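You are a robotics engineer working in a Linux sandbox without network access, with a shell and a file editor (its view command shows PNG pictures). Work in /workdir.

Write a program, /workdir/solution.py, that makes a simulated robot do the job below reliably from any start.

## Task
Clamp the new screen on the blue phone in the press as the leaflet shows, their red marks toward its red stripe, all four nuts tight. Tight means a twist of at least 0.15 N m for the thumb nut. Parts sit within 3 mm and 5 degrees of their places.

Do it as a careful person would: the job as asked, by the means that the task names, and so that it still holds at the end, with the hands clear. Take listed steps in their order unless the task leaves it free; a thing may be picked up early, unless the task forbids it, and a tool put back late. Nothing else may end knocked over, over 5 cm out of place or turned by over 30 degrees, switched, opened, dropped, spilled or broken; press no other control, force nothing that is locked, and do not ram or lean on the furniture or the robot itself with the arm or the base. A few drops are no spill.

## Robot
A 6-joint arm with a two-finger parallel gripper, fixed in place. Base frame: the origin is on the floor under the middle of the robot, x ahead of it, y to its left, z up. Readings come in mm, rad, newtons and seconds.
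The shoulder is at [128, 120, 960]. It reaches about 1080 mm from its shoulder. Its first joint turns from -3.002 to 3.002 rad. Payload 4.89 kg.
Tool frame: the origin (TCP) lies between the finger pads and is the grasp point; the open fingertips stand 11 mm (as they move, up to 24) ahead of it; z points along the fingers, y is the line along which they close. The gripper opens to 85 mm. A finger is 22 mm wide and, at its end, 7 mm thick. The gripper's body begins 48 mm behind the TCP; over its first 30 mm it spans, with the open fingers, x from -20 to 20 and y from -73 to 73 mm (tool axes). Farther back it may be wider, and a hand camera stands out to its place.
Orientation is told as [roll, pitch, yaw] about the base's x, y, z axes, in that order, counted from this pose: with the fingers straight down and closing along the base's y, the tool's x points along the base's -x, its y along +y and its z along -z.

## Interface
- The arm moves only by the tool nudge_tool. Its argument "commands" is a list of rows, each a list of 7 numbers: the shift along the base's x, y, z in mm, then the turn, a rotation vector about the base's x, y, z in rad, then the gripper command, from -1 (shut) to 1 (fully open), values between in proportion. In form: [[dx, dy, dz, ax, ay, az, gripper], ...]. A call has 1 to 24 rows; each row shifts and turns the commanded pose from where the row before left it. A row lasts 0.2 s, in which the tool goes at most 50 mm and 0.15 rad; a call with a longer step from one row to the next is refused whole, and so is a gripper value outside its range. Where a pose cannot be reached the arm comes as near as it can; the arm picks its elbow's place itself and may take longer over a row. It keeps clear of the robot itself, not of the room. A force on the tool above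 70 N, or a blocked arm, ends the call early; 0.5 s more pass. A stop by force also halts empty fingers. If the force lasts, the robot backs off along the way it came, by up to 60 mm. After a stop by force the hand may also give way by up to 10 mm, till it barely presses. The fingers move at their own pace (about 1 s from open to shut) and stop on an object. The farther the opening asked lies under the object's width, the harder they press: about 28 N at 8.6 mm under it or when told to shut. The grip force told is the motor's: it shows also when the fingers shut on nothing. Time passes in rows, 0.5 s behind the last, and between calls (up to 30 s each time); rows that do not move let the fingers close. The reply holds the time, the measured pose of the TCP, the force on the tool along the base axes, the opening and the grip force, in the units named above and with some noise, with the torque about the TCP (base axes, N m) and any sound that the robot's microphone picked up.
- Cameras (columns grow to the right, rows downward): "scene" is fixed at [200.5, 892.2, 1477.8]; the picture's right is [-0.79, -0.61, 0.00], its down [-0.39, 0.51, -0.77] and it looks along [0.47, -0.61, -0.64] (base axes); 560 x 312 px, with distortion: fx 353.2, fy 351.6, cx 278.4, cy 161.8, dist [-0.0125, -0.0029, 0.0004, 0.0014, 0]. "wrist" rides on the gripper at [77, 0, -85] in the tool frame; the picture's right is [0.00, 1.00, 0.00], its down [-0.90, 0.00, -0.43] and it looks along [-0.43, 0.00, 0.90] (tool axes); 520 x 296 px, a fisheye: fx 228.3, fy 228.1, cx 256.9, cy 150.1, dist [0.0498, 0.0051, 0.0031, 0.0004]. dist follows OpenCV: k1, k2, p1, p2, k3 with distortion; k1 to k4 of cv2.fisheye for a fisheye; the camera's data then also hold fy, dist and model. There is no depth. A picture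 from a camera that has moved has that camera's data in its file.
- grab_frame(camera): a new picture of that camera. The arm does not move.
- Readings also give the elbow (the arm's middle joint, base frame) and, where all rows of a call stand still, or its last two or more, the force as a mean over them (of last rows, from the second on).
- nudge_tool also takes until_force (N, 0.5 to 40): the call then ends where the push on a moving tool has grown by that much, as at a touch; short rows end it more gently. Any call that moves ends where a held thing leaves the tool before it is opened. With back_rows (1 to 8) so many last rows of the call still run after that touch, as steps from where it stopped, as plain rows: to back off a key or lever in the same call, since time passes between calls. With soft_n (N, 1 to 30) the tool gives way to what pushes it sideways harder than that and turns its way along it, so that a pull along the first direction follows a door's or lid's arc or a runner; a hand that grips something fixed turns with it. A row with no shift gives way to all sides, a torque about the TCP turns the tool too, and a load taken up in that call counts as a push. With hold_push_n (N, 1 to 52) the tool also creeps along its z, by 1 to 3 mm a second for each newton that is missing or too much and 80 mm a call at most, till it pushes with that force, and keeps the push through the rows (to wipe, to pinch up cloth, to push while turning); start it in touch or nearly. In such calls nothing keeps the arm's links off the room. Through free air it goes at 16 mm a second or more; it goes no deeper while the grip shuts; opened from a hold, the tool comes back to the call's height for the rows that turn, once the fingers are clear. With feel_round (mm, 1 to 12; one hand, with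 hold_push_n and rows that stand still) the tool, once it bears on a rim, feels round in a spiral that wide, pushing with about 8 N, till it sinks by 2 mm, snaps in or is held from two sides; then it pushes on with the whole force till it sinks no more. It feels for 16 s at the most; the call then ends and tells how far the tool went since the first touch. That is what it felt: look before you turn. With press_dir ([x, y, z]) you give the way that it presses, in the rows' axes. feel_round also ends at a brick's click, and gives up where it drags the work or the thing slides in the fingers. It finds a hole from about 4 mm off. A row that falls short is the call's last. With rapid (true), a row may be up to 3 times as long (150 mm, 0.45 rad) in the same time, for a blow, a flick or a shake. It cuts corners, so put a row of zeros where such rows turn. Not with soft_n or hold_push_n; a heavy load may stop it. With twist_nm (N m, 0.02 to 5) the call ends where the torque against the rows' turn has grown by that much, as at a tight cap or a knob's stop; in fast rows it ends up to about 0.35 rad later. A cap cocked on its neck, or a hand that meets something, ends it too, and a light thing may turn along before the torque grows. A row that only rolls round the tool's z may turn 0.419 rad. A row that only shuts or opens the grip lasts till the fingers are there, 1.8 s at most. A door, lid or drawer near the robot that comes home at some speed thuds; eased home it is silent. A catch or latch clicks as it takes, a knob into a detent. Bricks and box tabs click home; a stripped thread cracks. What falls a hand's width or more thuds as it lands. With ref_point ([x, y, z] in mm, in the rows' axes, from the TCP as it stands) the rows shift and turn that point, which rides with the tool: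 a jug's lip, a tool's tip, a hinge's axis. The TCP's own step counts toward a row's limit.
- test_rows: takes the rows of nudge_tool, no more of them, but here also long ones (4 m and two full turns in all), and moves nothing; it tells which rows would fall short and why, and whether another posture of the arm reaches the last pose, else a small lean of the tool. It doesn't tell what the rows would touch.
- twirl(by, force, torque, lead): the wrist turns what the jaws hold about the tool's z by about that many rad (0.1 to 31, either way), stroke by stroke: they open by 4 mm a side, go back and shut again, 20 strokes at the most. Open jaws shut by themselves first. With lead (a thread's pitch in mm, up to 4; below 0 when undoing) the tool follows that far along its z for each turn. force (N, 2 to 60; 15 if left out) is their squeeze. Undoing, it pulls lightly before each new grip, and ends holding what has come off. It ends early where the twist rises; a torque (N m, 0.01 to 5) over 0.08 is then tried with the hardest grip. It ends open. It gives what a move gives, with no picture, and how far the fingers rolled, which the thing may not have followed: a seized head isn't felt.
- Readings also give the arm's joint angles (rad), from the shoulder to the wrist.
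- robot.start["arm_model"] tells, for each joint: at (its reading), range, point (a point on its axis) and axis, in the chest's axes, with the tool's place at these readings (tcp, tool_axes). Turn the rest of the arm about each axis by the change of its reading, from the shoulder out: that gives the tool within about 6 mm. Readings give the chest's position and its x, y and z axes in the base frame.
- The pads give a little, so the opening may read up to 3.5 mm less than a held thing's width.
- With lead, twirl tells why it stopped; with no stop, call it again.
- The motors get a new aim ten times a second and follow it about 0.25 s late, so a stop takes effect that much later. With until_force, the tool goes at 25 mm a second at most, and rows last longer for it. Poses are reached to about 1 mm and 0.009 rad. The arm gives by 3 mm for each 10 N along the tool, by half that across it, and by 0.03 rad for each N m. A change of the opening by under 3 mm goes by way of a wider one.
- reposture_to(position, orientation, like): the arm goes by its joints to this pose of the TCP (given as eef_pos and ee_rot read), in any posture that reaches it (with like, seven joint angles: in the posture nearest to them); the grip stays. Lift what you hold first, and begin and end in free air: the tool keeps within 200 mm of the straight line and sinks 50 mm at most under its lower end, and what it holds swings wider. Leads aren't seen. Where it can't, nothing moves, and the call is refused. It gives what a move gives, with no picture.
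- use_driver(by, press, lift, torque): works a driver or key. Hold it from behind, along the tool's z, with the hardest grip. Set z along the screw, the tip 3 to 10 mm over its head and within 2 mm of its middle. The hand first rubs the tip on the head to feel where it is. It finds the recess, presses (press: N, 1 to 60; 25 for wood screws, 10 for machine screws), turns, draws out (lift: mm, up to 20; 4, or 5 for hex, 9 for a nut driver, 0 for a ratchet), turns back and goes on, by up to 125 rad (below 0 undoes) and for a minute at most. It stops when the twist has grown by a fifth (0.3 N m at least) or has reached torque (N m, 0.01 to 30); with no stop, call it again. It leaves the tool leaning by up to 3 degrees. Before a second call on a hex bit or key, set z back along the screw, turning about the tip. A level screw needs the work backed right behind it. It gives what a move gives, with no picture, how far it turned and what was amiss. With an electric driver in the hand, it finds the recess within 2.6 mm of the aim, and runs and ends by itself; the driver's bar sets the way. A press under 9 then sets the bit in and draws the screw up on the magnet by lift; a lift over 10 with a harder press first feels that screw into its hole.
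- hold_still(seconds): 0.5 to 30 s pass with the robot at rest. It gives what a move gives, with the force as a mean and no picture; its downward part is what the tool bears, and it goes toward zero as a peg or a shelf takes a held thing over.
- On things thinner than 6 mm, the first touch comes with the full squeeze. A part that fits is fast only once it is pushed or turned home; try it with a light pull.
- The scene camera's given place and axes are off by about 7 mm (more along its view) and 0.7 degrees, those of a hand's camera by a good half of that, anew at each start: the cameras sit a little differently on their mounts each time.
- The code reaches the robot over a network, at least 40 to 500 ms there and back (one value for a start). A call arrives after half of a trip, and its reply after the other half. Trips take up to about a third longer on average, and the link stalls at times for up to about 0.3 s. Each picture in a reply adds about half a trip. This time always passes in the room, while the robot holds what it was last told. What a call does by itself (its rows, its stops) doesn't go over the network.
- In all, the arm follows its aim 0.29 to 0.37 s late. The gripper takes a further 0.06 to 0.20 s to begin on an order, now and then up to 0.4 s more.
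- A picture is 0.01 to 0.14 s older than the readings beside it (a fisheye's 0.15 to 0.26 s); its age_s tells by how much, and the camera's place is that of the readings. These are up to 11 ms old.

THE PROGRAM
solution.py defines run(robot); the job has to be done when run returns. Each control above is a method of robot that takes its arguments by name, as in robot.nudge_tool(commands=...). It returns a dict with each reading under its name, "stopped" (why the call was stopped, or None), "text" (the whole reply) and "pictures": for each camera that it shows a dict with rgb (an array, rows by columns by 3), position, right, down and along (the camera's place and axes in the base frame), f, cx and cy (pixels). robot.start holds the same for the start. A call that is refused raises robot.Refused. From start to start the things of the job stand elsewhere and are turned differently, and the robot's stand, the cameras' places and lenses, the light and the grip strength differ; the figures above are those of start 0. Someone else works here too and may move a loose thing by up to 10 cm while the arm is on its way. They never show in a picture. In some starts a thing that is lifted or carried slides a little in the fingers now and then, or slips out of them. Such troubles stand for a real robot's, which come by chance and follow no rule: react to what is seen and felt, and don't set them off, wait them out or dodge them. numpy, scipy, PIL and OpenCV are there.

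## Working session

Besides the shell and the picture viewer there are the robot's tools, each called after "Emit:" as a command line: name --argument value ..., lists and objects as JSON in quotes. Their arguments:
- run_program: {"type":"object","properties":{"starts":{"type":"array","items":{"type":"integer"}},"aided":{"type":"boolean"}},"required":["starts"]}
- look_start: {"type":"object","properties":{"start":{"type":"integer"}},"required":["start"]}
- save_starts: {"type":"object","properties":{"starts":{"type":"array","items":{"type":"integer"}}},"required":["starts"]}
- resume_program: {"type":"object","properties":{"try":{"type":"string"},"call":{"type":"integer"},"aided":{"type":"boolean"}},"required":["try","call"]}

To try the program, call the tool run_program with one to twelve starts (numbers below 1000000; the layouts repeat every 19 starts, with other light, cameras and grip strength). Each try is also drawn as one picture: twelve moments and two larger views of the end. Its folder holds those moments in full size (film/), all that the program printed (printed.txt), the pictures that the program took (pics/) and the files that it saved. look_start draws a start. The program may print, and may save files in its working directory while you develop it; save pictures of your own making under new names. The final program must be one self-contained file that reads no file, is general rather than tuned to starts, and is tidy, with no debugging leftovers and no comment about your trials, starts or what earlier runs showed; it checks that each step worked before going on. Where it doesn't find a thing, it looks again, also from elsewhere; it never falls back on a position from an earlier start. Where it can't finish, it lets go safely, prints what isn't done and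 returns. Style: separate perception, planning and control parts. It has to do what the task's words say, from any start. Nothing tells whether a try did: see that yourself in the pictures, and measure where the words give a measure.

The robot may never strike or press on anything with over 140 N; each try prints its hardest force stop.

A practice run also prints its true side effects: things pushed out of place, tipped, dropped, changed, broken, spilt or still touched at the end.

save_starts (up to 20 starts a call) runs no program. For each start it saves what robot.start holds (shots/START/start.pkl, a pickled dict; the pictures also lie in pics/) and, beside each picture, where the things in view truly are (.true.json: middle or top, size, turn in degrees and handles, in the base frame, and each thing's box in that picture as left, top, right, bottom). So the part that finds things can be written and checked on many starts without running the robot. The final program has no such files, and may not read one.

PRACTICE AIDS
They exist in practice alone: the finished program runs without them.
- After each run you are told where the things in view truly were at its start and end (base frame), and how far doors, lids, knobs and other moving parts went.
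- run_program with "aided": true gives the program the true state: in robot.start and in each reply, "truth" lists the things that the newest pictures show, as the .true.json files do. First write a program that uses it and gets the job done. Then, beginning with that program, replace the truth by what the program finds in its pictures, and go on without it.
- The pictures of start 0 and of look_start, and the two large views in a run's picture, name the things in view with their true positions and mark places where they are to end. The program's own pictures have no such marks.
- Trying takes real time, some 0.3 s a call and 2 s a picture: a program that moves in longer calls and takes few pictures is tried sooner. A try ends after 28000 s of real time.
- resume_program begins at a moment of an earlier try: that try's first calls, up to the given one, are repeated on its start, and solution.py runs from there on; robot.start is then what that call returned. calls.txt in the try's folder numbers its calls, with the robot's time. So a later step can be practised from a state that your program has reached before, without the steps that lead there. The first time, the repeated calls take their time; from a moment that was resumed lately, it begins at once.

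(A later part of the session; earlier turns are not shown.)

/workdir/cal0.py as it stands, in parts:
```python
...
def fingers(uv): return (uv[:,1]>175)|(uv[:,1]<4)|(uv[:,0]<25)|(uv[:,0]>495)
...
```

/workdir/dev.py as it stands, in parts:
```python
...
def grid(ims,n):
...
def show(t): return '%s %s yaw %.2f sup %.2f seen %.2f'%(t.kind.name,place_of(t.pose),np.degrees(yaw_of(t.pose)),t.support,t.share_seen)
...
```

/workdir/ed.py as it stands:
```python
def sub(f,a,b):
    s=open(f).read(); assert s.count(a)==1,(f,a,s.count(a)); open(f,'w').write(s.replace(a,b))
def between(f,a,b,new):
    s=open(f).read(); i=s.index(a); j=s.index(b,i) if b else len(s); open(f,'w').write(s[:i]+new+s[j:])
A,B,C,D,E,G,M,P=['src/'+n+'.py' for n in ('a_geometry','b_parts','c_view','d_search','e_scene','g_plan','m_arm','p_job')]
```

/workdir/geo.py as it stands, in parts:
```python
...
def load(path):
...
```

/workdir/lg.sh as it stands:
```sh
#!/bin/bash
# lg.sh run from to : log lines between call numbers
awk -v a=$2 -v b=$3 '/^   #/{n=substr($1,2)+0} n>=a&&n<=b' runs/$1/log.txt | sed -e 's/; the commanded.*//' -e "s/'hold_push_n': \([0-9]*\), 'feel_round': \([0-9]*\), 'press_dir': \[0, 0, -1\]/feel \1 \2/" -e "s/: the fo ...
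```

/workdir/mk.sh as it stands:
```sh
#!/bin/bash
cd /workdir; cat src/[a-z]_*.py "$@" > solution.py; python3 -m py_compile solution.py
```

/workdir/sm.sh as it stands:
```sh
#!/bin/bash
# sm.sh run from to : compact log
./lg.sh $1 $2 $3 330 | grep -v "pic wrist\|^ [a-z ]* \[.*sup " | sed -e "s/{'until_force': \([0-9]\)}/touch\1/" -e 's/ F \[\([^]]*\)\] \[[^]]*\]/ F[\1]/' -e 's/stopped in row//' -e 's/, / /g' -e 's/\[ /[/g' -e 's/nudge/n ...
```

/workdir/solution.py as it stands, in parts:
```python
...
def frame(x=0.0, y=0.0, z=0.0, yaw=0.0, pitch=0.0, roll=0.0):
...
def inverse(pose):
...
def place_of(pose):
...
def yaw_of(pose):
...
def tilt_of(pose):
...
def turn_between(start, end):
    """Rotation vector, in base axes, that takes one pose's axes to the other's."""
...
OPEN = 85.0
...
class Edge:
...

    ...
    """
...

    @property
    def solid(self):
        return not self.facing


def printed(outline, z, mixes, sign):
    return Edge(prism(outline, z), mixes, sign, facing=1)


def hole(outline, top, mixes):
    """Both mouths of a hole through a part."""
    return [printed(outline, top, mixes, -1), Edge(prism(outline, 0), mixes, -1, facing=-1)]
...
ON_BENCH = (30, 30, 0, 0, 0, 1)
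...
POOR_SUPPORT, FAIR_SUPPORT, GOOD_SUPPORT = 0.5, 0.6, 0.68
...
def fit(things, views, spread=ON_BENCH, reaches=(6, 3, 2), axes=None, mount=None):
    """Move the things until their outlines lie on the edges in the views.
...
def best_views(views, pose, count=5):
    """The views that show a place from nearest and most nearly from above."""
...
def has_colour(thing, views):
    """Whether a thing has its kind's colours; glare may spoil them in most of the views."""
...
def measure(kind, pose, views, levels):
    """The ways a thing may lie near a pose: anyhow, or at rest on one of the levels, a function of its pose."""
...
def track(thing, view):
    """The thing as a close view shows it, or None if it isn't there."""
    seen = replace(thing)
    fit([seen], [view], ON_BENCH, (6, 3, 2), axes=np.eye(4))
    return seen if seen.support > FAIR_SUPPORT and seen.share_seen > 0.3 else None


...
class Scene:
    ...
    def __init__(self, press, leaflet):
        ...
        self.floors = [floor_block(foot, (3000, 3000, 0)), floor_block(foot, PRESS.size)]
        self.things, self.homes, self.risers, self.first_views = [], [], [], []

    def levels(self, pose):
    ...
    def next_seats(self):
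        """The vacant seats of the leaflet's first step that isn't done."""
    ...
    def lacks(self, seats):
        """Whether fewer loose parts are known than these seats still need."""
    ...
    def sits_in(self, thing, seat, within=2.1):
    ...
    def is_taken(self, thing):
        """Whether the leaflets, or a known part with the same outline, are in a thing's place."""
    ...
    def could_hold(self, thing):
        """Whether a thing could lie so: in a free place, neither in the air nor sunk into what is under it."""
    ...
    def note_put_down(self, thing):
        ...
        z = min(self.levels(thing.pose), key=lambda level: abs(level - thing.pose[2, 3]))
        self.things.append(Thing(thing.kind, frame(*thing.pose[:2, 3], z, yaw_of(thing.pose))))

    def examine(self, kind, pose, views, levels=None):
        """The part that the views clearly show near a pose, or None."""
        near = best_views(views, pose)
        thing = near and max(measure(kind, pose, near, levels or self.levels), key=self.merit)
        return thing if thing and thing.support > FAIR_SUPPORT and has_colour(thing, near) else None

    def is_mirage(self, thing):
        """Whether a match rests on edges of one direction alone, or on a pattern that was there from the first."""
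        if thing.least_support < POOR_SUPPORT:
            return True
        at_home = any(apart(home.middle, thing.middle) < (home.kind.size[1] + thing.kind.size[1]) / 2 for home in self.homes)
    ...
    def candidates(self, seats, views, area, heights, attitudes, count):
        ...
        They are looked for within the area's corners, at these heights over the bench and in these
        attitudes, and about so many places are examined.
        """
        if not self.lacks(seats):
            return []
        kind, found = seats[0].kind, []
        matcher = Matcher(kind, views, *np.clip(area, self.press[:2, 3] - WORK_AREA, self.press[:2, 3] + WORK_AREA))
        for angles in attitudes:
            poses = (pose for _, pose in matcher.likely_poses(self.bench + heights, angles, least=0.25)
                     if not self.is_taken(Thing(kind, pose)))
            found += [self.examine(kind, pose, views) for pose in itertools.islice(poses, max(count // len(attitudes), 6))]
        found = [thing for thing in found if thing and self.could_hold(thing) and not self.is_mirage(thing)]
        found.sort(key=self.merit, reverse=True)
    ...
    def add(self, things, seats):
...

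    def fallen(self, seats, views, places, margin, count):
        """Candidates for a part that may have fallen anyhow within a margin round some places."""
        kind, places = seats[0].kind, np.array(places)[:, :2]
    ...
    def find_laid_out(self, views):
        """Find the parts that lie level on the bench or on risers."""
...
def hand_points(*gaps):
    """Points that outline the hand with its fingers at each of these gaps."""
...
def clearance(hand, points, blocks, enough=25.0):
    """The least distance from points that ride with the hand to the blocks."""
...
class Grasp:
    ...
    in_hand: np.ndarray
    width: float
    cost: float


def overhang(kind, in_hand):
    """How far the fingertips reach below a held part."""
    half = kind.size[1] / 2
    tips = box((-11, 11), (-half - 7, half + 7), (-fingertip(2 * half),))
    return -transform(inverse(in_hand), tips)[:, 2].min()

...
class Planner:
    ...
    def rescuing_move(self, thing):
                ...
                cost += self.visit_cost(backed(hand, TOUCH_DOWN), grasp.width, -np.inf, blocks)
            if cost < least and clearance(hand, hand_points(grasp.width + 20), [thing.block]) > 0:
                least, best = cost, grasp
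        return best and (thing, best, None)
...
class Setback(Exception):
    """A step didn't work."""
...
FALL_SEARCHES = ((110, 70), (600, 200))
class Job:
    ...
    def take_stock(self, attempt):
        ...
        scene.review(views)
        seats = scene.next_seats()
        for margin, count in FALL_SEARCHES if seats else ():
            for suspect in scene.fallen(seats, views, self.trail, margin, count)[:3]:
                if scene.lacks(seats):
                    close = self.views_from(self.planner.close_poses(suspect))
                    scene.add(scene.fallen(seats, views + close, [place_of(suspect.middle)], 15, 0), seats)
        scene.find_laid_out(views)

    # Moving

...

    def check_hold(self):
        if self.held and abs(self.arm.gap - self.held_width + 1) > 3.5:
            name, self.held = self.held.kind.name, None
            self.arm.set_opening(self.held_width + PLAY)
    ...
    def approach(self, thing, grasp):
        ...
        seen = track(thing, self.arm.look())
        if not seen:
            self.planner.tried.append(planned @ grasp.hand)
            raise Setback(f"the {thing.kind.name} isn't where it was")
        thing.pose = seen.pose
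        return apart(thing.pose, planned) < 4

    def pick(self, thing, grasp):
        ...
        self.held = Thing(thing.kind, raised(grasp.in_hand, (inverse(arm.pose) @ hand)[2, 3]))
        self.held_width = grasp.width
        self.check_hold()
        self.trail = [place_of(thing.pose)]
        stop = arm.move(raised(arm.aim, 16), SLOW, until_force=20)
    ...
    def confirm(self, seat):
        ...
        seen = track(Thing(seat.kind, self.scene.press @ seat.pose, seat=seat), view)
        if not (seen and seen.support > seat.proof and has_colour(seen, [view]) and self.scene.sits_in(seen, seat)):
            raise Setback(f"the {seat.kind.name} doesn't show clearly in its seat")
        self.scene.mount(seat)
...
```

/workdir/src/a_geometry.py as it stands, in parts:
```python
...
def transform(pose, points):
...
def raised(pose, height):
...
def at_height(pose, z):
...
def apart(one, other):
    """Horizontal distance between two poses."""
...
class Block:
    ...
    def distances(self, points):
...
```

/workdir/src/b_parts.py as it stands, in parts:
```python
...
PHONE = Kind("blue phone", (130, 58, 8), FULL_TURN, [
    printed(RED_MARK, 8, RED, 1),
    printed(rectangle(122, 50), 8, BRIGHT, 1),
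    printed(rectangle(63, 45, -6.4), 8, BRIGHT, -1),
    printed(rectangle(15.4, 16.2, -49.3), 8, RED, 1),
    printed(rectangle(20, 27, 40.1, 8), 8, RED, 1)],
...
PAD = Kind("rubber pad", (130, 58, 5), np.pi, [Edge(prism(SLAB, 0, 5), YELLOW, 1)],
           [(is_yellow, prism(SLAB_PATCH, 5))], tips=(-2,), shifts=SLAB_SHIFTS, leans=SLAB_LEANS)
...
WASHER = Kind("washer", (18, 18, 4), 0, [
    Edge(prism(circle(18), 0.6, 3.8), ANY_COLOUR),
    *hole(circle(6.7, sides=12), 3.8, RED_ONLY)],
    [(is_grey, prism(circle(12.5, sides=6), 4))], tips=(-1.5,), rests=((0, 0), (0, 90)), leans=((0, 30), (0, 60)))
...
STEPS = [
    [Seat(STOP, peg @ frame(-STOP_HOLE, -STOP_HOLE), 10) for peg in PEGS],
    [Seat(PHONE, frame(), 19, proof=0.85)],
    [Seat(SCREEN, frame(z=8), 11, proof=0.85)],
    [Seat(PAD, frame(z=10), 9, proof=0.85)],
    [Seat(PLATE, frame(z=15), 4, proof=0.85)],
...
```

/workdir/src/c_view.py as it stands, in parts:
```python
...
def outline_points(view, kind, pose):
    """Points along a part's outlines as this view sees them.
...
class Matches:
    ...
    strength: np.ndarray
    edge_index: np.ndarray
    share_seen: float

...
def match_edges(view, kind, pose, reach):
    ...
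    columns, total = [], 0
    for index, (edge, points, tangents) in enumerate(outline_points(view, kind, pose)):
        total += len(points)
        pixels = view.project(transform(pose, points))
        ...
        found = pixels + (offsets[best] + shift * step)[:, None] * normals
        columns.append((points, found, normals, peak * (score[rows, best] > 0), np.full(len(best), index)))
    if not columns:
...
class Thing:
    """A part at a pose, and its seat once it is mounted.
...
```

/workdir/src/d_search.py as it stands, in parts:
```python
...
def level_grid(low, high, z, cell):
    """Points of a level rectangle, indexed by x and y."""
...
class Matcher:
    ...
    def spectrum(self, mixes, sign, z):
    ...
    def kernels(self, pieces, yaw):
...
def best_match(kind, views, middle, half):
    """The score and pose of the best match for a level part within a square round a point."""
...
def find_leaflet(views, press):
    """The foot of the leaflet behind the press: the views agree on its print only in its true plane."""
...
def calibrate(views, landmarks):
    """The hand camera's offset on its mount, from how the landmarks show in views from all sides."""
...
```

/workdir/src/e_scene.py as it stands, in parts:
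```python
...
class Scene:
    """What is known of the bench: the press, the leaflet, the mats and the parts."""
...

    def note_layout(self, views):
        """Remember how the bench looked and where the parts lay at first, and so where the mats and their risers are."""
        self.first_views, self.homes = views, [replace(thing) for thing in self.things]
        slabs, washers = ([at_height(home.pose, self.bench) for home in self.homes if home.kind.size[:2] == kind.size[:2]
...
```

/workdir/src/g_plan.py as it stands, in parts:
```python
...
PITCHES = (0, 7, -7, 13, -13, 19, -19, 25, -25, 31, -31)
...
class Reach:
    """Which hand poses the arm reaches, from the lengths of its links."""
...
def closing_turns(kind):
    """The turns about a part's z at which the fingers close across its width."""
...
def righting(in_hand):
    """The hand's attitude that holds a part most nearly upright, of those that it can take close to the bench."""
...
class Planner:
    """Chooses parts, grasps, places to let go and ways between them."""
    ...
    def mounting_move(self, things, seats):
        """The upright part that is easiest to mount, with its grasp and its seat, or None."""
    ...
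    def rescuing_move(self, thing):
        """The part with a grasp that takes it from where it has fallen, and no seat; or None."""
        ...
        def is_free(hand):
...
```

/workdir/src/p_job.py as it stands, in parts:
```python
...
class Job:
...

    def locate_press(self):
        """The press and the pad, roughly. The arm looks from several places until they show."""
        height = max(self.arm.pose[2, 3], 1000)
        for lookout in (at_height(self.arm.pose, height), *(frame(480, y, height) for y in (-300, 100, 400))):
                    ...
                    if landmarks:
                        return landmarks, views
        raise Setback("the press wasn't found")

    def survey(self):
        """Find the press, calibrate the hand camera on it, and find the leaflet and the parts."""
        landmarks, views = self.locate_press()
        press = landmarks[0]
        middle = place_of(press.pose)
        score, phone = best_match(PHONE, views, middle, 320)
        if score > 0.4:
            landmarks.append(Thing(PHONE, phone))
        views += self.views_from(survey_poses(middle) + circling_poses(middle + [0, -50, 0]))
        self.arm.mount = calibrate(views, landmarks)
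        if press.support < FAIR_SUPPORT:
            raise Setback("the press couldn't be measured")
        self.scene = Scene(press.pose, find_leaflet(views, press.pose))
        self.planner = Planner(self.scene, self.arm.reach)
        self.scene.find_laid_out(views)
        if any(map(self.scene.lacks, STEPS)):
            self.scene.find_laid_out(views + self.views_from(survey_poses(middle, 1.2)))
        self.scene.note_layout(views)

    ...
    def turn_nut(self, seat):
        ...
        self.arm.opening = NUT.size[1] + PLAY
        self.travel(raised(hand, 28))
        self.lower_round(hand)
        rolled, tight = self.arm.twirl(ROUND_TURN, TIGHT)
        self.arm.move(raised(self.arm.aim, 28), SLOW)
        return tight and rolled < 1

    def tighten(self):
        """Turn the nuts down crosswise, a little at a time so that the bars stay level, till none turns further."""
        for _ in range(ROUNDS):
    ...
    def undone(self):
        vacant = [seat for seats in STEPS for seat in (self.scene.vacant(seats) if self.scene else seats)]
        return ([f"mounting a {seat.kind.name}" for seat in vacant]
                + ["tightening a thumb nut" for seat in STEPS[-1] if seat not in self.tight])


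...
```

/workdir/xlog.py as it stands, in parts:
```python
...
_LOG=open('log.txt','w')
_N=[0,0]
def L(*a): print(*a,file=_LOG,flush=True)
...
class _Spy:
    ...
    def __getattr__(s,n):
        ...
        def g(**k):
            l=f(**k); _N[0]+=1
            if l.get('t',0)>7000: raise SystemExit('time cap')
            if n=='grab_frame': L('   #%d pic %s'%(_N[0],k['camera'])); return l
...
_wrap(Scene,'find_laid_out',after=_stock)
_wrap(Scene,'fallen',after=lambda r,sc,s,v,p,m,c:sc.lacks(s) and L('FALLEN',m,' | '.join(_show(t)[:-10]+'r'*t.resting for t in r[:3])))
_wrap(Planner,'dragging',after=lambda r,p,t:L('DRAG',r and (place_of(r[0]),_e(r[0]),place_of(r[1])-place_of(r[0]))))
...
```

```bash
cd /workdir; ./sm.sh 021_start106 150 200 200 | grep "PLAN\|TRACK" | head -3; python3 - <<'E'
from ed import *
# a single look vetoes a part only if it should show it
sub(C,"""    @property
    def upright(self):
        return tilt_of(self.pose) < 0.1
""","""    @property
    def upright(self):
        return tilt_of(self.pose) < 0.1

    @property
    def in_sight(self):
        return self.share_seen > 0.3

    def is_among(self, others):
        return any(other.kind is self.kind and np.linalg.norm(place_of(other.middle - self.middle)) < 2.5 for other in others)
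""")
sub(D,'''    """The thing as a close view shows it, or None if it isn't there."""
    seen = replace(thing)
    fit([seen], [view], ON_BENCH, (6, 3, 2), axes=np.eye(4))
    return seen if seen.support > FAIR_SUPPORT and seen.share_seen > 0.3 else None
''','''    """The thing as one close view shows it."""
    seen = replace(thing)
    fit([seen], [view], ON_BENCH, (6, 3, 2), axes=np.eye(4))
    return seen
''')
sub(P,"""        if not seen:
            self.planner.tried.append(planned @ grasp.hand)
            raise Setback(f"the {thing.kind.name} isn't where it was")
        thing.pose = seen.pose
""","""        if seen.in_sight and seen.support > FAIR_SUPPORT:
            thing.pose = seen.pose
        elif seen.in_sight and seen.support < 0.7 * thing.support:
            self.planner.tried.append(planned @ grasp.hand)
            raise Setback(f"the {thing.kind.name} isn't where it was")
""")
sub(P,"""        if not (seen and seen.support > seat.proof and has_colour(seen, [view]) and self.scene.sits_in(seen, seat)):
""","""        clear = seen.in_sight and seen.support > seat.proof and has_colour(seen, [view])
        if not (clear and self.scene.sits_in(seen, seat)):
""")
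sub(E,"frame(*thing.pose[:2, 3], z, yaw_of(thing.pose))))","frame(*thing.pose[:2, 3], z, yaw_of(thing.pose)), support=1.0))")
# the grip's width
sub(P,"""    def check_hold(self):
        if self.held and abs(self.arm.gap - self.held_width + 1) > 3.5:
""","""    def check_hold(self, slack=0.0):
        \"\"\"Check by the gap, less what the pads give, that the part and nothing wider is between the fingers.\"\"\"
        if self.held and not -4.5 < self.arm.gap - self.held_width < 1.5 + slack:
""")
sub(P,"""        self.held_width = grasp.width
        self.check_hold()
""","""        self.held_width = grasp.width
        self.check_hold(grasp.slack)
""")
sub(G,"""    width: float
    cost: float

""","""    width: float
    cost: float

    @property
    def slack(self):
        \"\"\"How much wider the part may seem until it has swung square.\"\"\"
        return 15 * np.linalg.norm(turn_between(self.hand, inverse(self.in_hand)))

""")
sub(G,"""            if cost < least and clearance(hand, hand_points(grasp.width + 20), [thing.block]) > 0:
""","""            if (cost < least and clearance(hand, hand_points(grasp.width + 20), [thing.block]) > 0
                    and clearance(hand, hand_points(grasp.width), self.scene.risers) > 0):
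""")
# faint matches that recur
sub(E,"""        self.things, self.homes, self.risers, self.first_views = [], [], [], []
""","""        self.things, self.suspects = [], []
        self.homes, self.risers, self.first_views = [], [], []
""")
sub(E,'''    def examine(self, kind, pose, views, levels=None):
        """The part that the views clearly show near a pose, or None."""
        near = best_views(views, pose)
        thing = near and max(measure(kind, pose, near, levels or self.levels), key=self.merit)
        return thing if thing and thing.support > FAIR_SUPPORT and has_colour(thing, near) else None
''','''    def examine(self, kind, pose, views, levels=None, least=FAIR_SUPPORT):
        """The part that the views show near a pose, or None."""
        near = best_views(views, pose)
        thing = near and max(measure(kind, pose, near, levels or self.levels), key=self.merit)
        return thing if thing and thing.support > least and has_colour(thing, near) else None
''')
sub(E,"        if thing.least_support < POOR_SUPPORT:\n","        if thing.least_support < min(POOR_SUPPORT, 0.8 * thing.support):\n")
sub(E,"""        attitudes, and about so many places are examined.
""","""        attitudes, and about so many places are examined. Small parts match more easily by chance.
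""")
sub(E,"""        kind, found = seats[0].kind, []
""","""        kind, found = seats[0].kind, []
        least = POOR_SUPPORT if kind.size[0] > OPEN else FAIR_SUPPORT
""")
sub(E,"""            found += [self.examine(kind, pose, views) for pose in itertools.islice(poses, max(count // len(attitudes), 6))]
""","""            found += [self.examine(kind, pose, views, least=least)
                      for pose in itertools.islice(poses, max(count // len(attitudes), 6))]
""")
sub(E,"""    def fallen(self, seats, views, places, margin, count):
""","""    def weigh_suspects(self, suspects, seats):
        \"\"\"Take a faint match for a part that is still missing if the survey before showed it too, from other sides.\"\"\"
        again = [thing for thing in suspects if thing.is_among(self.suspects) and self.could_hold(thing)]
        if again and self.lacks(seats):
            self.things.append(max(again, key=lambda thing: thing.least_support))
        self.suspects = [thing for thing in suspects if not self.is_taken(thing)]

    def fallen(self, seats, views, places, margin, count):
""")
sub(P,"""        seats = scene.next_seats()
        for margin, count in FALL_SEARCHES if seats else ():
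            for suspect in scene.fallen(seats, views, self.trail, margin, count)[:3]:
                if scene.lacks(seats):
""","""        seats, suspects = scene.next_seats(), []
        for margin, count in FALL_SEARCHES if seats else ():
            for suspect in scene.fallen(seats, views, self.trail, margin, count)[:3]:
                if scene.lacks(seats) and not suspect.is_among(suspects):
                    suspects.append(suspect)
""")
sub(P,"""15, 0), seats)
        scene.find_laid_out(views)
""","""15, 0), seats)
        scene.find_laid_out(views)
        scene.weigh_suspects(suspects, seats)
""")
sub('xlog.py',"_wrap(Scene,'fallen',","_wrap(Scene,'weigh_suspects',after=lambda r,sc,su,s:su and L('WEIGHED',len(su),len(sc.suspects),_show(sc.things[-1])))\n_wrap(Scene,'fallen',")
sub('xlog.py',"            if l.get('t',0)>7000: raise SystemExit('time cap')","            if l.get('t',0)>7000 or _time.time()-_T0>_CAP[0]: raise SystemExit('time cap')")
sub('xlog.py',"_N=[0,0]","_N=[0,0]; _T0=_time.time(); _CAP=[6000]")
E
./mk.sh; python3 -c "import solution"; awk 'length>125' solution.py | wc -l; awk 'length>120' solution.py | wc -l
```

```text
PLAN ('corner stop [620.3 105.69 739.98] rpy [0. 0 143.26] sup 0.95/0.93 seen 1.00' 'grasp' ([-3.1  0  27.94]) ([0  -7.  -36.74]) 'w' 26 'cost 7' 'seat' ([66.4 -30.4 0 ]))
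TRACK corner stop [620.42 105.69 739.98] rpy [0. 0 142.67] sup 1.00/1.00 seen 1.00 moved [0.12 0 0. ] -0.6
5
15
```

```bash
cd /workdir; ls shots | tr '\n' ' '; sed -i 's/    R.first_views=R.views(0,first\[.b.\])\[1:\]/    R.first_views=R.views(0,first["b"])[1:] if R.files else []/' stock.py; cat > t45.py <<'E'
from stock import *
import time
e=lambda p:np.degrees(Rotation.from_matrix(p[:3,:3]).as_euler('xyz')).round(0)
for run in sys.argv[1:]:
    R,first,S=stocks(run); n=int(run.split('start')[1])
    reach=Reach(pickle.load(open(f'shots/{n%19}/start.pkl','rb')))
    for s in S:
        odd=[t for t in s['things'] if not t.upright and t.kind is WASHER]
        if not odd: continue
        sc=Scene(R.press,R.leaflet); sc.things=[replace(t) for t in first['things']]; sc.note_layout([]); sc.things=s['things']
        P=Planner(sc,reach); t=odd[0]; t0=time.time()
        m=P.rescuing_move(t)
        near=min(b.distances(place_of(t.middle)) for b in sc.risers)
        if near<15: print(run[-3:],s['b'],place_of(t.middle)-(0,0,sc.bench),'tilt %.0f'%np.degrees(tilt_of(t.pose)),m and (e(t.pose@m[1].hand),place_of(m[1].in_hand),m[1].width,round(m[1].cost),round(m[1].slack,1)),'%.0fs'%(time.time()-t0),flush=True)
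E
OMP_NUM_THREADS=1 timeout 500 python3 t45.py 021_start107 021_start103 021_start106 021_start102 021_start108 019_start73 019_start78 019_start74 019_start75
```

```text
0 1 10 11 12 13 14 15 16 17 18 2 3 4 5 6 7 8 9 107 834 [716.35  66.27  12.84] tilt 51 (array([-23.,   0., -70.]), array([  1.47,   0.  , -21.42]), 18, 29, np.float64(0.0)) 3s
106 722 [768.05 105.48  11.02] tilt 30 (array([ -3.,  11., -83.]), array([  8.32,   0.  , -19.57]), 18, 18, np.float64(0.0)) 3sTraceback (most recent call last):
  File "/workdir/t45.py", line 5, in <module>
    R,first,S=stocks(run); n=int(run.split('start')[1])
              ~~~~~~^^^^^
  File "/workdir/stock.py", line 30, in stocks
    cur.update(b=n,things=th,ks=[k for k,c in enumerate(R.calls) if cur['a']<c<=n]); tr={}
    ^^^^^^^^^^
AttributeError: 'NoneType' object has no attribute 'update'
```

```bash
cd /workdir; cat > un.py <<'E'
import ast,re
s=open('solution.py').read(); t=ast.parse(s); names=set()
for n in ast.walk(t):
    if isinstance(n,(ast.FunctionDef,ast.ClassDef)): names.add(n.name)
    if isinstance(n,ast.Name) and isinstance(n.ctx,ast.Store): names.add(n.id)
    if isinstance(n,ast.Attribute) and isinstance(n.ctx,ast.Store): names.add(n.attr)
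    if isinstance(n,ast.alias): names.add(n.asname or n.name)
    if isinstance(n,ast.arg): names.add(n.arg)
used={n.id for n in ast.walk(t) if isinstance(n,ast.Name) and isinstance(n.ctx,ast.Load)}|{n.attr for n in ast.walk(t) if isinstance(n,ast.Attribute) and isinstance(n.ctx,ast.Load)}
print(sorted(names-used))
E
python3 un.py; awk 'length>120{print FILENAME":"FNR": "$0}' src/*.py
```

```text
['_', '__init__', 'edge_index', 'run']
src/c_view.py:198:         return any(other.kind is self.kind and np.linalg.norm(place_of(other.middle - self.middle)) < 2.5 for other in others)
src/d_search.py:116:             score = ifft2(sum(self.spectrum(mixes, sign, z + height) * kernel for (mixes, sign, z), kernel in kernels.items()))
src/d_search.py:203:             if start is free.pose and np.abs(transform(start, kind.body) - transform(thing.pose, kind.body))[:, 2].max() < 2.5:
src/e_scene.py:112:         at_home = any(apart(home.middle, thing.middle) < (home.kind.size[1] + thing.kind.size[1]) / 2 for home in self.homes)
src/e_scene.py:164:         """Remember how the bench looked and where the parts lay at first, and so where the mats and their risers are."""
src/e_scene.py:166:         slabs, washers = ([at_height(home.pose, self.bench) for home in self.homes if home.kind.size[:2] == kind.size[:2]
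src/g_plan.py:160:     for turn, tip, shift, pitch, roll in itertools.product(closing_turns(kind), kind.tips, kind.shifts, PITCHES, kind.rolls):
src/g_plan.py:203:             square, turned = (inverse(thing.pose) @ frame(yaw=yaw, roll=np.radians(angle)) @ frame(pitch=np.radians(pitch))
src/g_plan.py:210:                 cost = risk + 1.5 * askew + abs(slide) + 0.4 * (abs(pitch) + abs(slope) + abs(middle[0])) + max(left - 10, 0)
src/g_plan.py:311:             move = (upright and self.mounting_move(upright, seats)) or next(filter(None, map(self.rescuing_move, group)), None)
src/g_plan.py:330:             hand = next((hand for hand in hands if is_free(frame(*way / 2) @ hand) and is_free(frame(*way) @ hand)), None)
src/g_plan.py:338:         """Poses where a part can lie: on the risers for parts of its size, then among the parts' places on the bench."""
src/g_plan.py:345:         spots = [frame(*point, yaw) for point in level_grid(on_bench.min(0), on_bench.max(0), scene.bench, 10).reshape(-1, 3)
src/g_plan.py:388:         """Two stations on the way from a pose to where the hand is free to turn: back from the leaflet, then upright."""
src/g_plan.py:413:     return [frame(*middle, 0, pitch, roll) @ frame(yaw=yaw) @ frame(25, 0, distance) for yaw, pitch, roll in np.radians(sides)]
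```

```bash
cd /workdir; python3 - <<'E'
from ed import *
sub(C,"""        return any(other.kind is self.kind and np.linalg.norm(place_of(other.middle - self.middle)) < 2.5 for other in others)
""","""        return any(np.linalg.norm(place_of(other.middle) - place_of(self.middle)) < 2.5
                   for other in others if other.kind is self.kind)
""")
sub(C,"    edge_index: np.ndarray\n","")
sub(C,"    for index, (edge, points, tangents) in enumerate(outline_points(view, kind, pose)):\n","    for edge, points, tangents in outline_points(view, kind, pose):\n")
sub(C,"peak * (score[rows, best] > 0), np.full(len(best), index)))","peak * (score[rows, best] > 0)))")
sub(D,"""            score = ifft2(sum(self.spectrum(mixes, sign, z + height) * kernel for (mixes, sign, z), kernel in kernels.items()))
            score = score.real[:best.shape[0], :best.shape[1]]
""","""            products = (self.spectrum(mixes, sign, z + height) * kernel for (mixes, sign, z), kernel in kernels.items())
            score = ifft2(sum(products)).real[:best.shape[0], :best.shape[1]]
""")
sub(D,"""            if start is free.pose and np.abs(transform(start, kind.body) - transform(thing.pose, kind.body))[:, 2].max() < 2.5:
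""","""            settling = (transform(start, kind.body) - transform(thing.pose, kind.body))[:, 2]
            if start is free.pose and np.abs(settling).max() < 2.5:
""")
sub(E,"""        at_home = any(apart(home.middle, thing.middle) < (home.kind.size[1] + thing.kind.size[1]) / 2 for home in self.homes)
""","""        at_home = any(apart(home.middle, thing.middle) < (home.kind.size[1] + thing.kind.size[1]) / 2
                      for home in self.homes)
""")
sub(E,'''    def note_layout(self, views):
        """Remember how the bench looked and where the parts lay at first, and so where the mats and their risers are."""
''','''    def riser_places(self, kind):
        """The poses in which parts with this kind's outline lay on risers at first."""
        return [home.pose for home in self.homes
                if home.kind.size[:2] == kind.size[:2] and abs(home.pose[2, 3] - self.press[2, 3]) < 3]

    def note_layout(self, views):
        """Remember how the bench looked and where the parts lay at first, and so where the mats and risers are."""
''')
sub(E,"""        slabs, washers = ([at_height(home.pose, self.bench) for home in self.homes if home.kind.size[:2] == kind.size[:2]
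                           and abs(home.pose[2, 3] - self.press[2, 3]) < 3] for kind in (PAD, WASHER))
""","""        slabs, washers = ([at_height(pose, self.bench) for pose in self.riser_places(kind)] for kind in (PAD, WASHER))
""")
sub(G,"""    for turn, tip, shift, pitch, roll in itertools.product(closing_turns(kind), kind.tips, kind.shifts, PITCHES, kind.rolls):
""","""    choices = itertools.product(closing_turns(kind), kind.tips, kind.shifts, PITCHES, kind.rolls)
    for turn, tip, shift, pitch, roll in choices:
""")
sub(G,"""            square, turned = (inverse(thing.pose) @ frame(yaw=yaw, roll=np.radians(angle)) @ frame(pitch=np.radians(pitch))
                              for angle in (slope, roll))
            askew = abs(slope - roll)
            left = np.degrees(tilt_of(righting(inverse(square)) @ inverse(square)))
""","""            lean = frame(pitch=np.radians(pitch))
            square, turned = (inverse(thing.pose) @ frame(yaw=yaw, roll=np.radians(angle)) @ lean
                              for angle in (slope, roll))
            askew = abs(slope - roll)
            tilt_left = np.degrees(tilt_of(righting(inverse(square)) @ inverse(square)))
            attitude_cost = 1.5 * askew + 0.4 * (abs(pitch) + abs(slope)) + max(tilt_left - 10, 0)
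""")
sub(G,"cost = risk + 1.5 * askew + abs(slide) + 0.4 * (abs(pitch) + abs(slope) + abs(middle[0])) + max(left - 10, 0)","cost = attitude_cost + risk + abs(slide) + 0.4 * abs(middle[0])")
sub(G,"""            move = (upright and self.mounting_move(upright, seats)) or next(filter(None, map(self.rescuing_move, group)), None)
            if move:
""","""            rescues = filter(None, map(self.rescuing_move, group))
            if move := (upright and self.mounting_move(upright, seats)) or next(rescues, None):
""")
sub(G,"""            hand = next((hand for hand in hands if is_free(frame(*way / 2) @ hand) and is_free(frame(*way) @ hand)), None)
""","""            hand = next((hand for hand in hands if all(is_free(frame(*share * way) @ hand) for share in (0.5, 1))), None)
""")
sub(G,'''        """Poses where a part can lie: on the risers for parts of its size, then among the parts' places on the bench."""
        scene = self.scene
        risers = [home.pose for home in scene.homes if on_risers and home.kind.size[:2] == kind.size[:2]
                  and home.pose[2, 3] > scene.bench + 6]
''','''        """Poses where a part can lie: on risers for parts of its size, then among the parts' places on the bench."""
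        scene = self.scene
        risers = scene.riser_places(kind) if on_risers else []
''')
sub(G,"""        spots = [frame(*point, yaw) for point in level_grid(on_bench.min(0), on_bench.max(0), scene.bench, 10).reshape(-1, 3)
""","""        grid = level_grid(on_bench.min(0), on_bench.max(0), scene.bench, 10)
        spots = [frame(*point, yaw) for point in grid.reshape(-1, 3)
""")
sub(G,'"""Two stations on the way from a pose to where the hand is free to turn: back from the leaflet, then upright."""','"""Two stations from a pose to where the hand is free to turn: back from the leaflet, then upright."""')
sub(G,"""    return [frame(*middle, 0, pitch, roll) @ frame(yaw=yaw) @ frame(25, 0, distance) for yaw, pitch, roll in np.radians(sides)]
""","""    return [frame(*middle, 0, pitch, roll) @ frame(yaw=yaw) @ frame(25, 0, distance)
            for yaw, pitch, roll in np.radians(sides)]
""")
sub(P,'''    def locate_press(self):
        """The press and the pad, roughly. The arm looks from several places until they show."""
''','''    def sightings(self):
        """Yields the press and the pad, roughly, with the views of them, as the arm looks from place after place."""
''')
sub(P,'''                        return landmarks, views
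        raise Setback("the press wasn't found")

    def survey(self):
        """Find the press, calibrate the hand camera on it, and find the leaflet and the parts."""
        landmarks, views = self.locate_press()
        press = landmarks[0]
        middle = place_of(press.pose)
        score, phone = best_match(PHONE, views, middle, 320)
        if score > 0.4:
            landmarks.append(Thing(PHONE, phone))
        views += self.views_from(survey_poses(middle) + circling_poses(middle + [0, -50, 0]))
        self.arm.mount = calibrate(views, landmarks)
        if press.support < FAIR_SUPPORT:
            raise Setback("the press couldn't be measured")
        self.scene = Scene(press.pose, find_leaflet(views, press.pose))
''','''                        yield landmarks, views

    def measure_press(self):
        """Find the press and calibrate the hand camera on it. Returns its pose, with views of the whole bench."""
        for landmarks, views in self.sightings():
            press = landmarks[0]
            middle = place_of(press.pose)
            score, phone = best_match(PHONE, views, middle, 320)
            if score > 0.4:
                landmarks.append(Thing(PHONE, phone))
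            views += self.views_from(survey_poses(middle) + circling_poses(middle + [0, -50, 0]))
            mount = calibrate(views, landmarks)
            if press.support > FAIR_SUPPORT:
                self.arm.mount = mount
                return press.pose, views
        raise Setback("the press wasn't found")

    def survey(self):
        """Find the press, the leaflet and the parts."""
        press, views = self.measure_press()
        self.scene = Scene(press, find_leaflet(views, press))
''')
sub(P,"survey_poses(middle, 1.2)))\n        self.scene.note_layout","survey_poses(place_of(press), 1.2)))\n        self.scene.note_layout")
sub(P,"""        self.travel(raised(hand, 28))
        self.lower_round(hand)
        rolled, tight""","""        try:
            self.travel(raised(hand, 28))
            self.lower_round(hand)
        except Setback as setback:
            print(f"Leaving a thumb nut for the next round: {setback}")
            self.rise()
            return False
        rolled, tight""")
sub(P,"""        return ([f"mounting a {seat.kind.name}" for seat in vacant]
                + ["tightening a thumb nut" for seat in STEPS[-1] if seat not in self.tight])
""","""        tasks = Counter([f"{seat.kind.name} to mount" for seat in vacant]
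                        + ["thumb nut to tighten" for seat in STEPS[-1] if seat not in self.tight])
        return [f"{count} x {task}" for task, count in tasks.items()]
""")
E
./mk.sh; python3 -c "import solution"; python3 un.py; awk 'length>120{print FILENAME":"FNR": "$0}' src/*.py; grep -n "def rise" -A5 src/p_job.py
```

```text
['_', '__init__', 'run']
src/g_plan.py:333:             hand = next((hand for hand in hands if all(is_free(frame(*share * way) @ hand) for share in (0.5, 1))), None)
97:    def rise(self):
98-        """Draw the hand up out of whatever it is near."""
99-        lift = self.scene.bench + 25 + HOVER - self.arm.pose[2, 3]
100-        self.arm.move(backed(self.arm.aim, max(lift, 5)), SLOW)
101-
102-    def check_hold(self, slack=0.0):
```

```bash
cd /workdir && ls && cat mk.sh && wc -l src/*.py && sed -n 325,340p src/g_plan.py && grep -n "def rise" -A14 src/p_job.py && grep -n "def turn_nut" -A60 src/p_job.py
```

```text
__pycache__
cal0.py
cal1.py
cat.py
cat2.py
dev.py
devlib.py
e1.py
e2.py
e3.py
e4.py
e5.py
e6.py
ed.py
geo.py
lg.sh
m1.py
m2.py
m3.py
m4.py
m5.py
mk.sh
mount0.npy
o1.txt
o2.txt
pics
runs
shots
sm.sh
solution.py
src
src_014
src_015
src_017
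src_019
src_020
src_021
st.py
start0
stock.py
t1.py
t10.py
t11.py
t12.py
t13.py
t14.py
t15.py
t16.py
t16b.py
t17.py
t18.py
t19.py
t2.py
t20.py
t21.py
t22.py
t23.py
t24.py
t25.py
t26.py
t27.py
t28.py
t29.py
t3.py
t30.py
t31.py
t32.py
t33.py
t34.py
t35.py
t36.py
t37.py
t4.py
t40.py
t41.py
t42.py
t43.py
t44.py
t45.py
t4s.py
t5.py
t6.py
t7.py
t8.py
t9.py
un.py
v
x0.npy
x1.py
x2.py
x3.py
x4.py
x5.py
xarm.py
xdrop.py
xfeel.py
xlib.py
xlog.py
xpinch.py
#!/bin/bash
cd /workdir; cat src/[a-z]_*.py "$@" > solution.py; python3 -m py_compile solution.py
  268 src/a_geometry.py
   98 src/b_parts.py
  262 src/c_view.py
  230 src/d_search.py
  213 src/e_scene.py
  417 src/g_plan.py
  105 src/m_arm.py
  348 src/p_job.py
 1941 total
        def is_free(hand):
            return self.visit_cost(hand, 0, -np.inf, blocks) < IMPOSSIBLE

        hands = list(filter(is_free, (frame(*top, yaw, np.radians(pitch)) @ frame(-contact, 0, fingertip(0))
                                      for pitch, contact in DRAG_CONTACTS for yaw in sorted(turns, key=abs))))
        options = []
        for way in (DRAG * frame(yaw=turn)[:3, 0] for turn in turns):
            rooms = [clearance(frame(*share * way), body, blocks) for share in np.linspace(0, 1, 5)]
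            hand = next((hand for hand in hands if all(is_free(frame(*share * way) @ hand) for share in (0.5, 1))), None)
            if hand is not None and min(rooms) > min(rooms[0], 0) - 1:
                end = frame(*way) @ hand
                cost = self.retry_cost(end, thing.kind) + 0.2 * apart(end, self.scene.press) - sum(rooms)
                options.append((cost, (hand, end)))
        return min(options, key=lambda option: option[0], default=(0, None))[1]

    def free_places(self, kind, on_risers):
97:    def rise(self):
98-        """Draw the hand up out of whatever it is near."""
99-        lift = self.scene.bench + 25 + HOVER - self.arm.pose[2, 3]
100-        self.arm.move(backed(self.arm.aim, max(lift, 5)), SLOW)
101-
102-    def check_hold(self, slack=0.0):
103-        """Check by the gap, less what the pads give, that the part and nothing wider is between the fingers."""
104-        if self.held and not -4.5 < self.arm.gap - self.held_width < 1.5 + slack:
105-            name, self.held = self.held.kind.name, None
106-            self.arm.set_opening(self.held_width + PLAY)
107-            raise Setback(f"the {name} isn't in the fingers")
108-
109-    def travel(self, target):
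110-        """Go over all that stands between the hand and the target."""
111-        arm = self.arm
295:    def turn_nut(self, seat):
296-        """Turn a mounted nut a little further. Tells whether it was tight already."""
297-        in_hand = grasps_of(NUT)[0].in_hand
298-        hand = self.scene.press @ seat.pose @ inverse(in_hand)
299-        self.arm.opening = NUT.size[1] + PLAY
300-        try:
301-            self.travel(raised(hand, 28))
302-            self.lower_round(hand)
303-        except Setback as setback:
304-            print(f"Leaving a thumb nut for the next round: {setback}")
305-            self.rise()
306-            return False
307-        rolled, tight = self.arm.twirl(ROUND_TURN, TIGHT)
308-        self.arm.move(raised(self.arm.aim, 28), SLOW)
309-        return tight and rolled < 1
310-
311-    def tighten(self):
312-        """Turn the nuts down crosswise, a little at a time so that the bars stay level, till none turns further."""
313-        for _ in range(ROUNDS):
314-            self.tight = [seat for seat in STEPS[-1] if self.turn_nut(seat)]
315-            if len(self.tight) == len(STEPS[-1]):
316-                return
317-        raise Setback("the thumb nuts don't get tight")
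318-
319-    # The whole
320-
321-    def do(self):
322-        self.survey()
323-        self.assemble()
324-        self.tighten()
325-
326-    def withdraw(self):
327-        if self.held:
328-            self.put_aside()
329-        if self.planner:
330-            self.rise()
331-            self.travel(survey_poses(place_of(self.scene.press))[3])
332-
333-    def undone(self):
334-        vacant = [seat for seats in STEPS for seat in (self.scene.vacant(seats) if self.scene else seats)]
335-        tasks = Counter([f"{seat.kind.name} to mount" for seat in vacant]
336-                        + ["thumb nut to tighten" for seat in STEPS[-1] if seat not in self.tight])
337-        return [f"{count} x {task}" for task, count in tasks.items()]
338-
339-
340-def run(robot):
341-    job = Job(robot)
342-    for stage in (job.do, job.withdraw):
343-        try:
344-            stage()
345-        except (Setback, robot.Refused) as setback:
346-            print(f"Stopped: {setback}")
347-    undone = job.undone()
348-    print("Not done: " + ", ".join(undone) if undone else "The screen is clamped and all four nuts are tight.")
```

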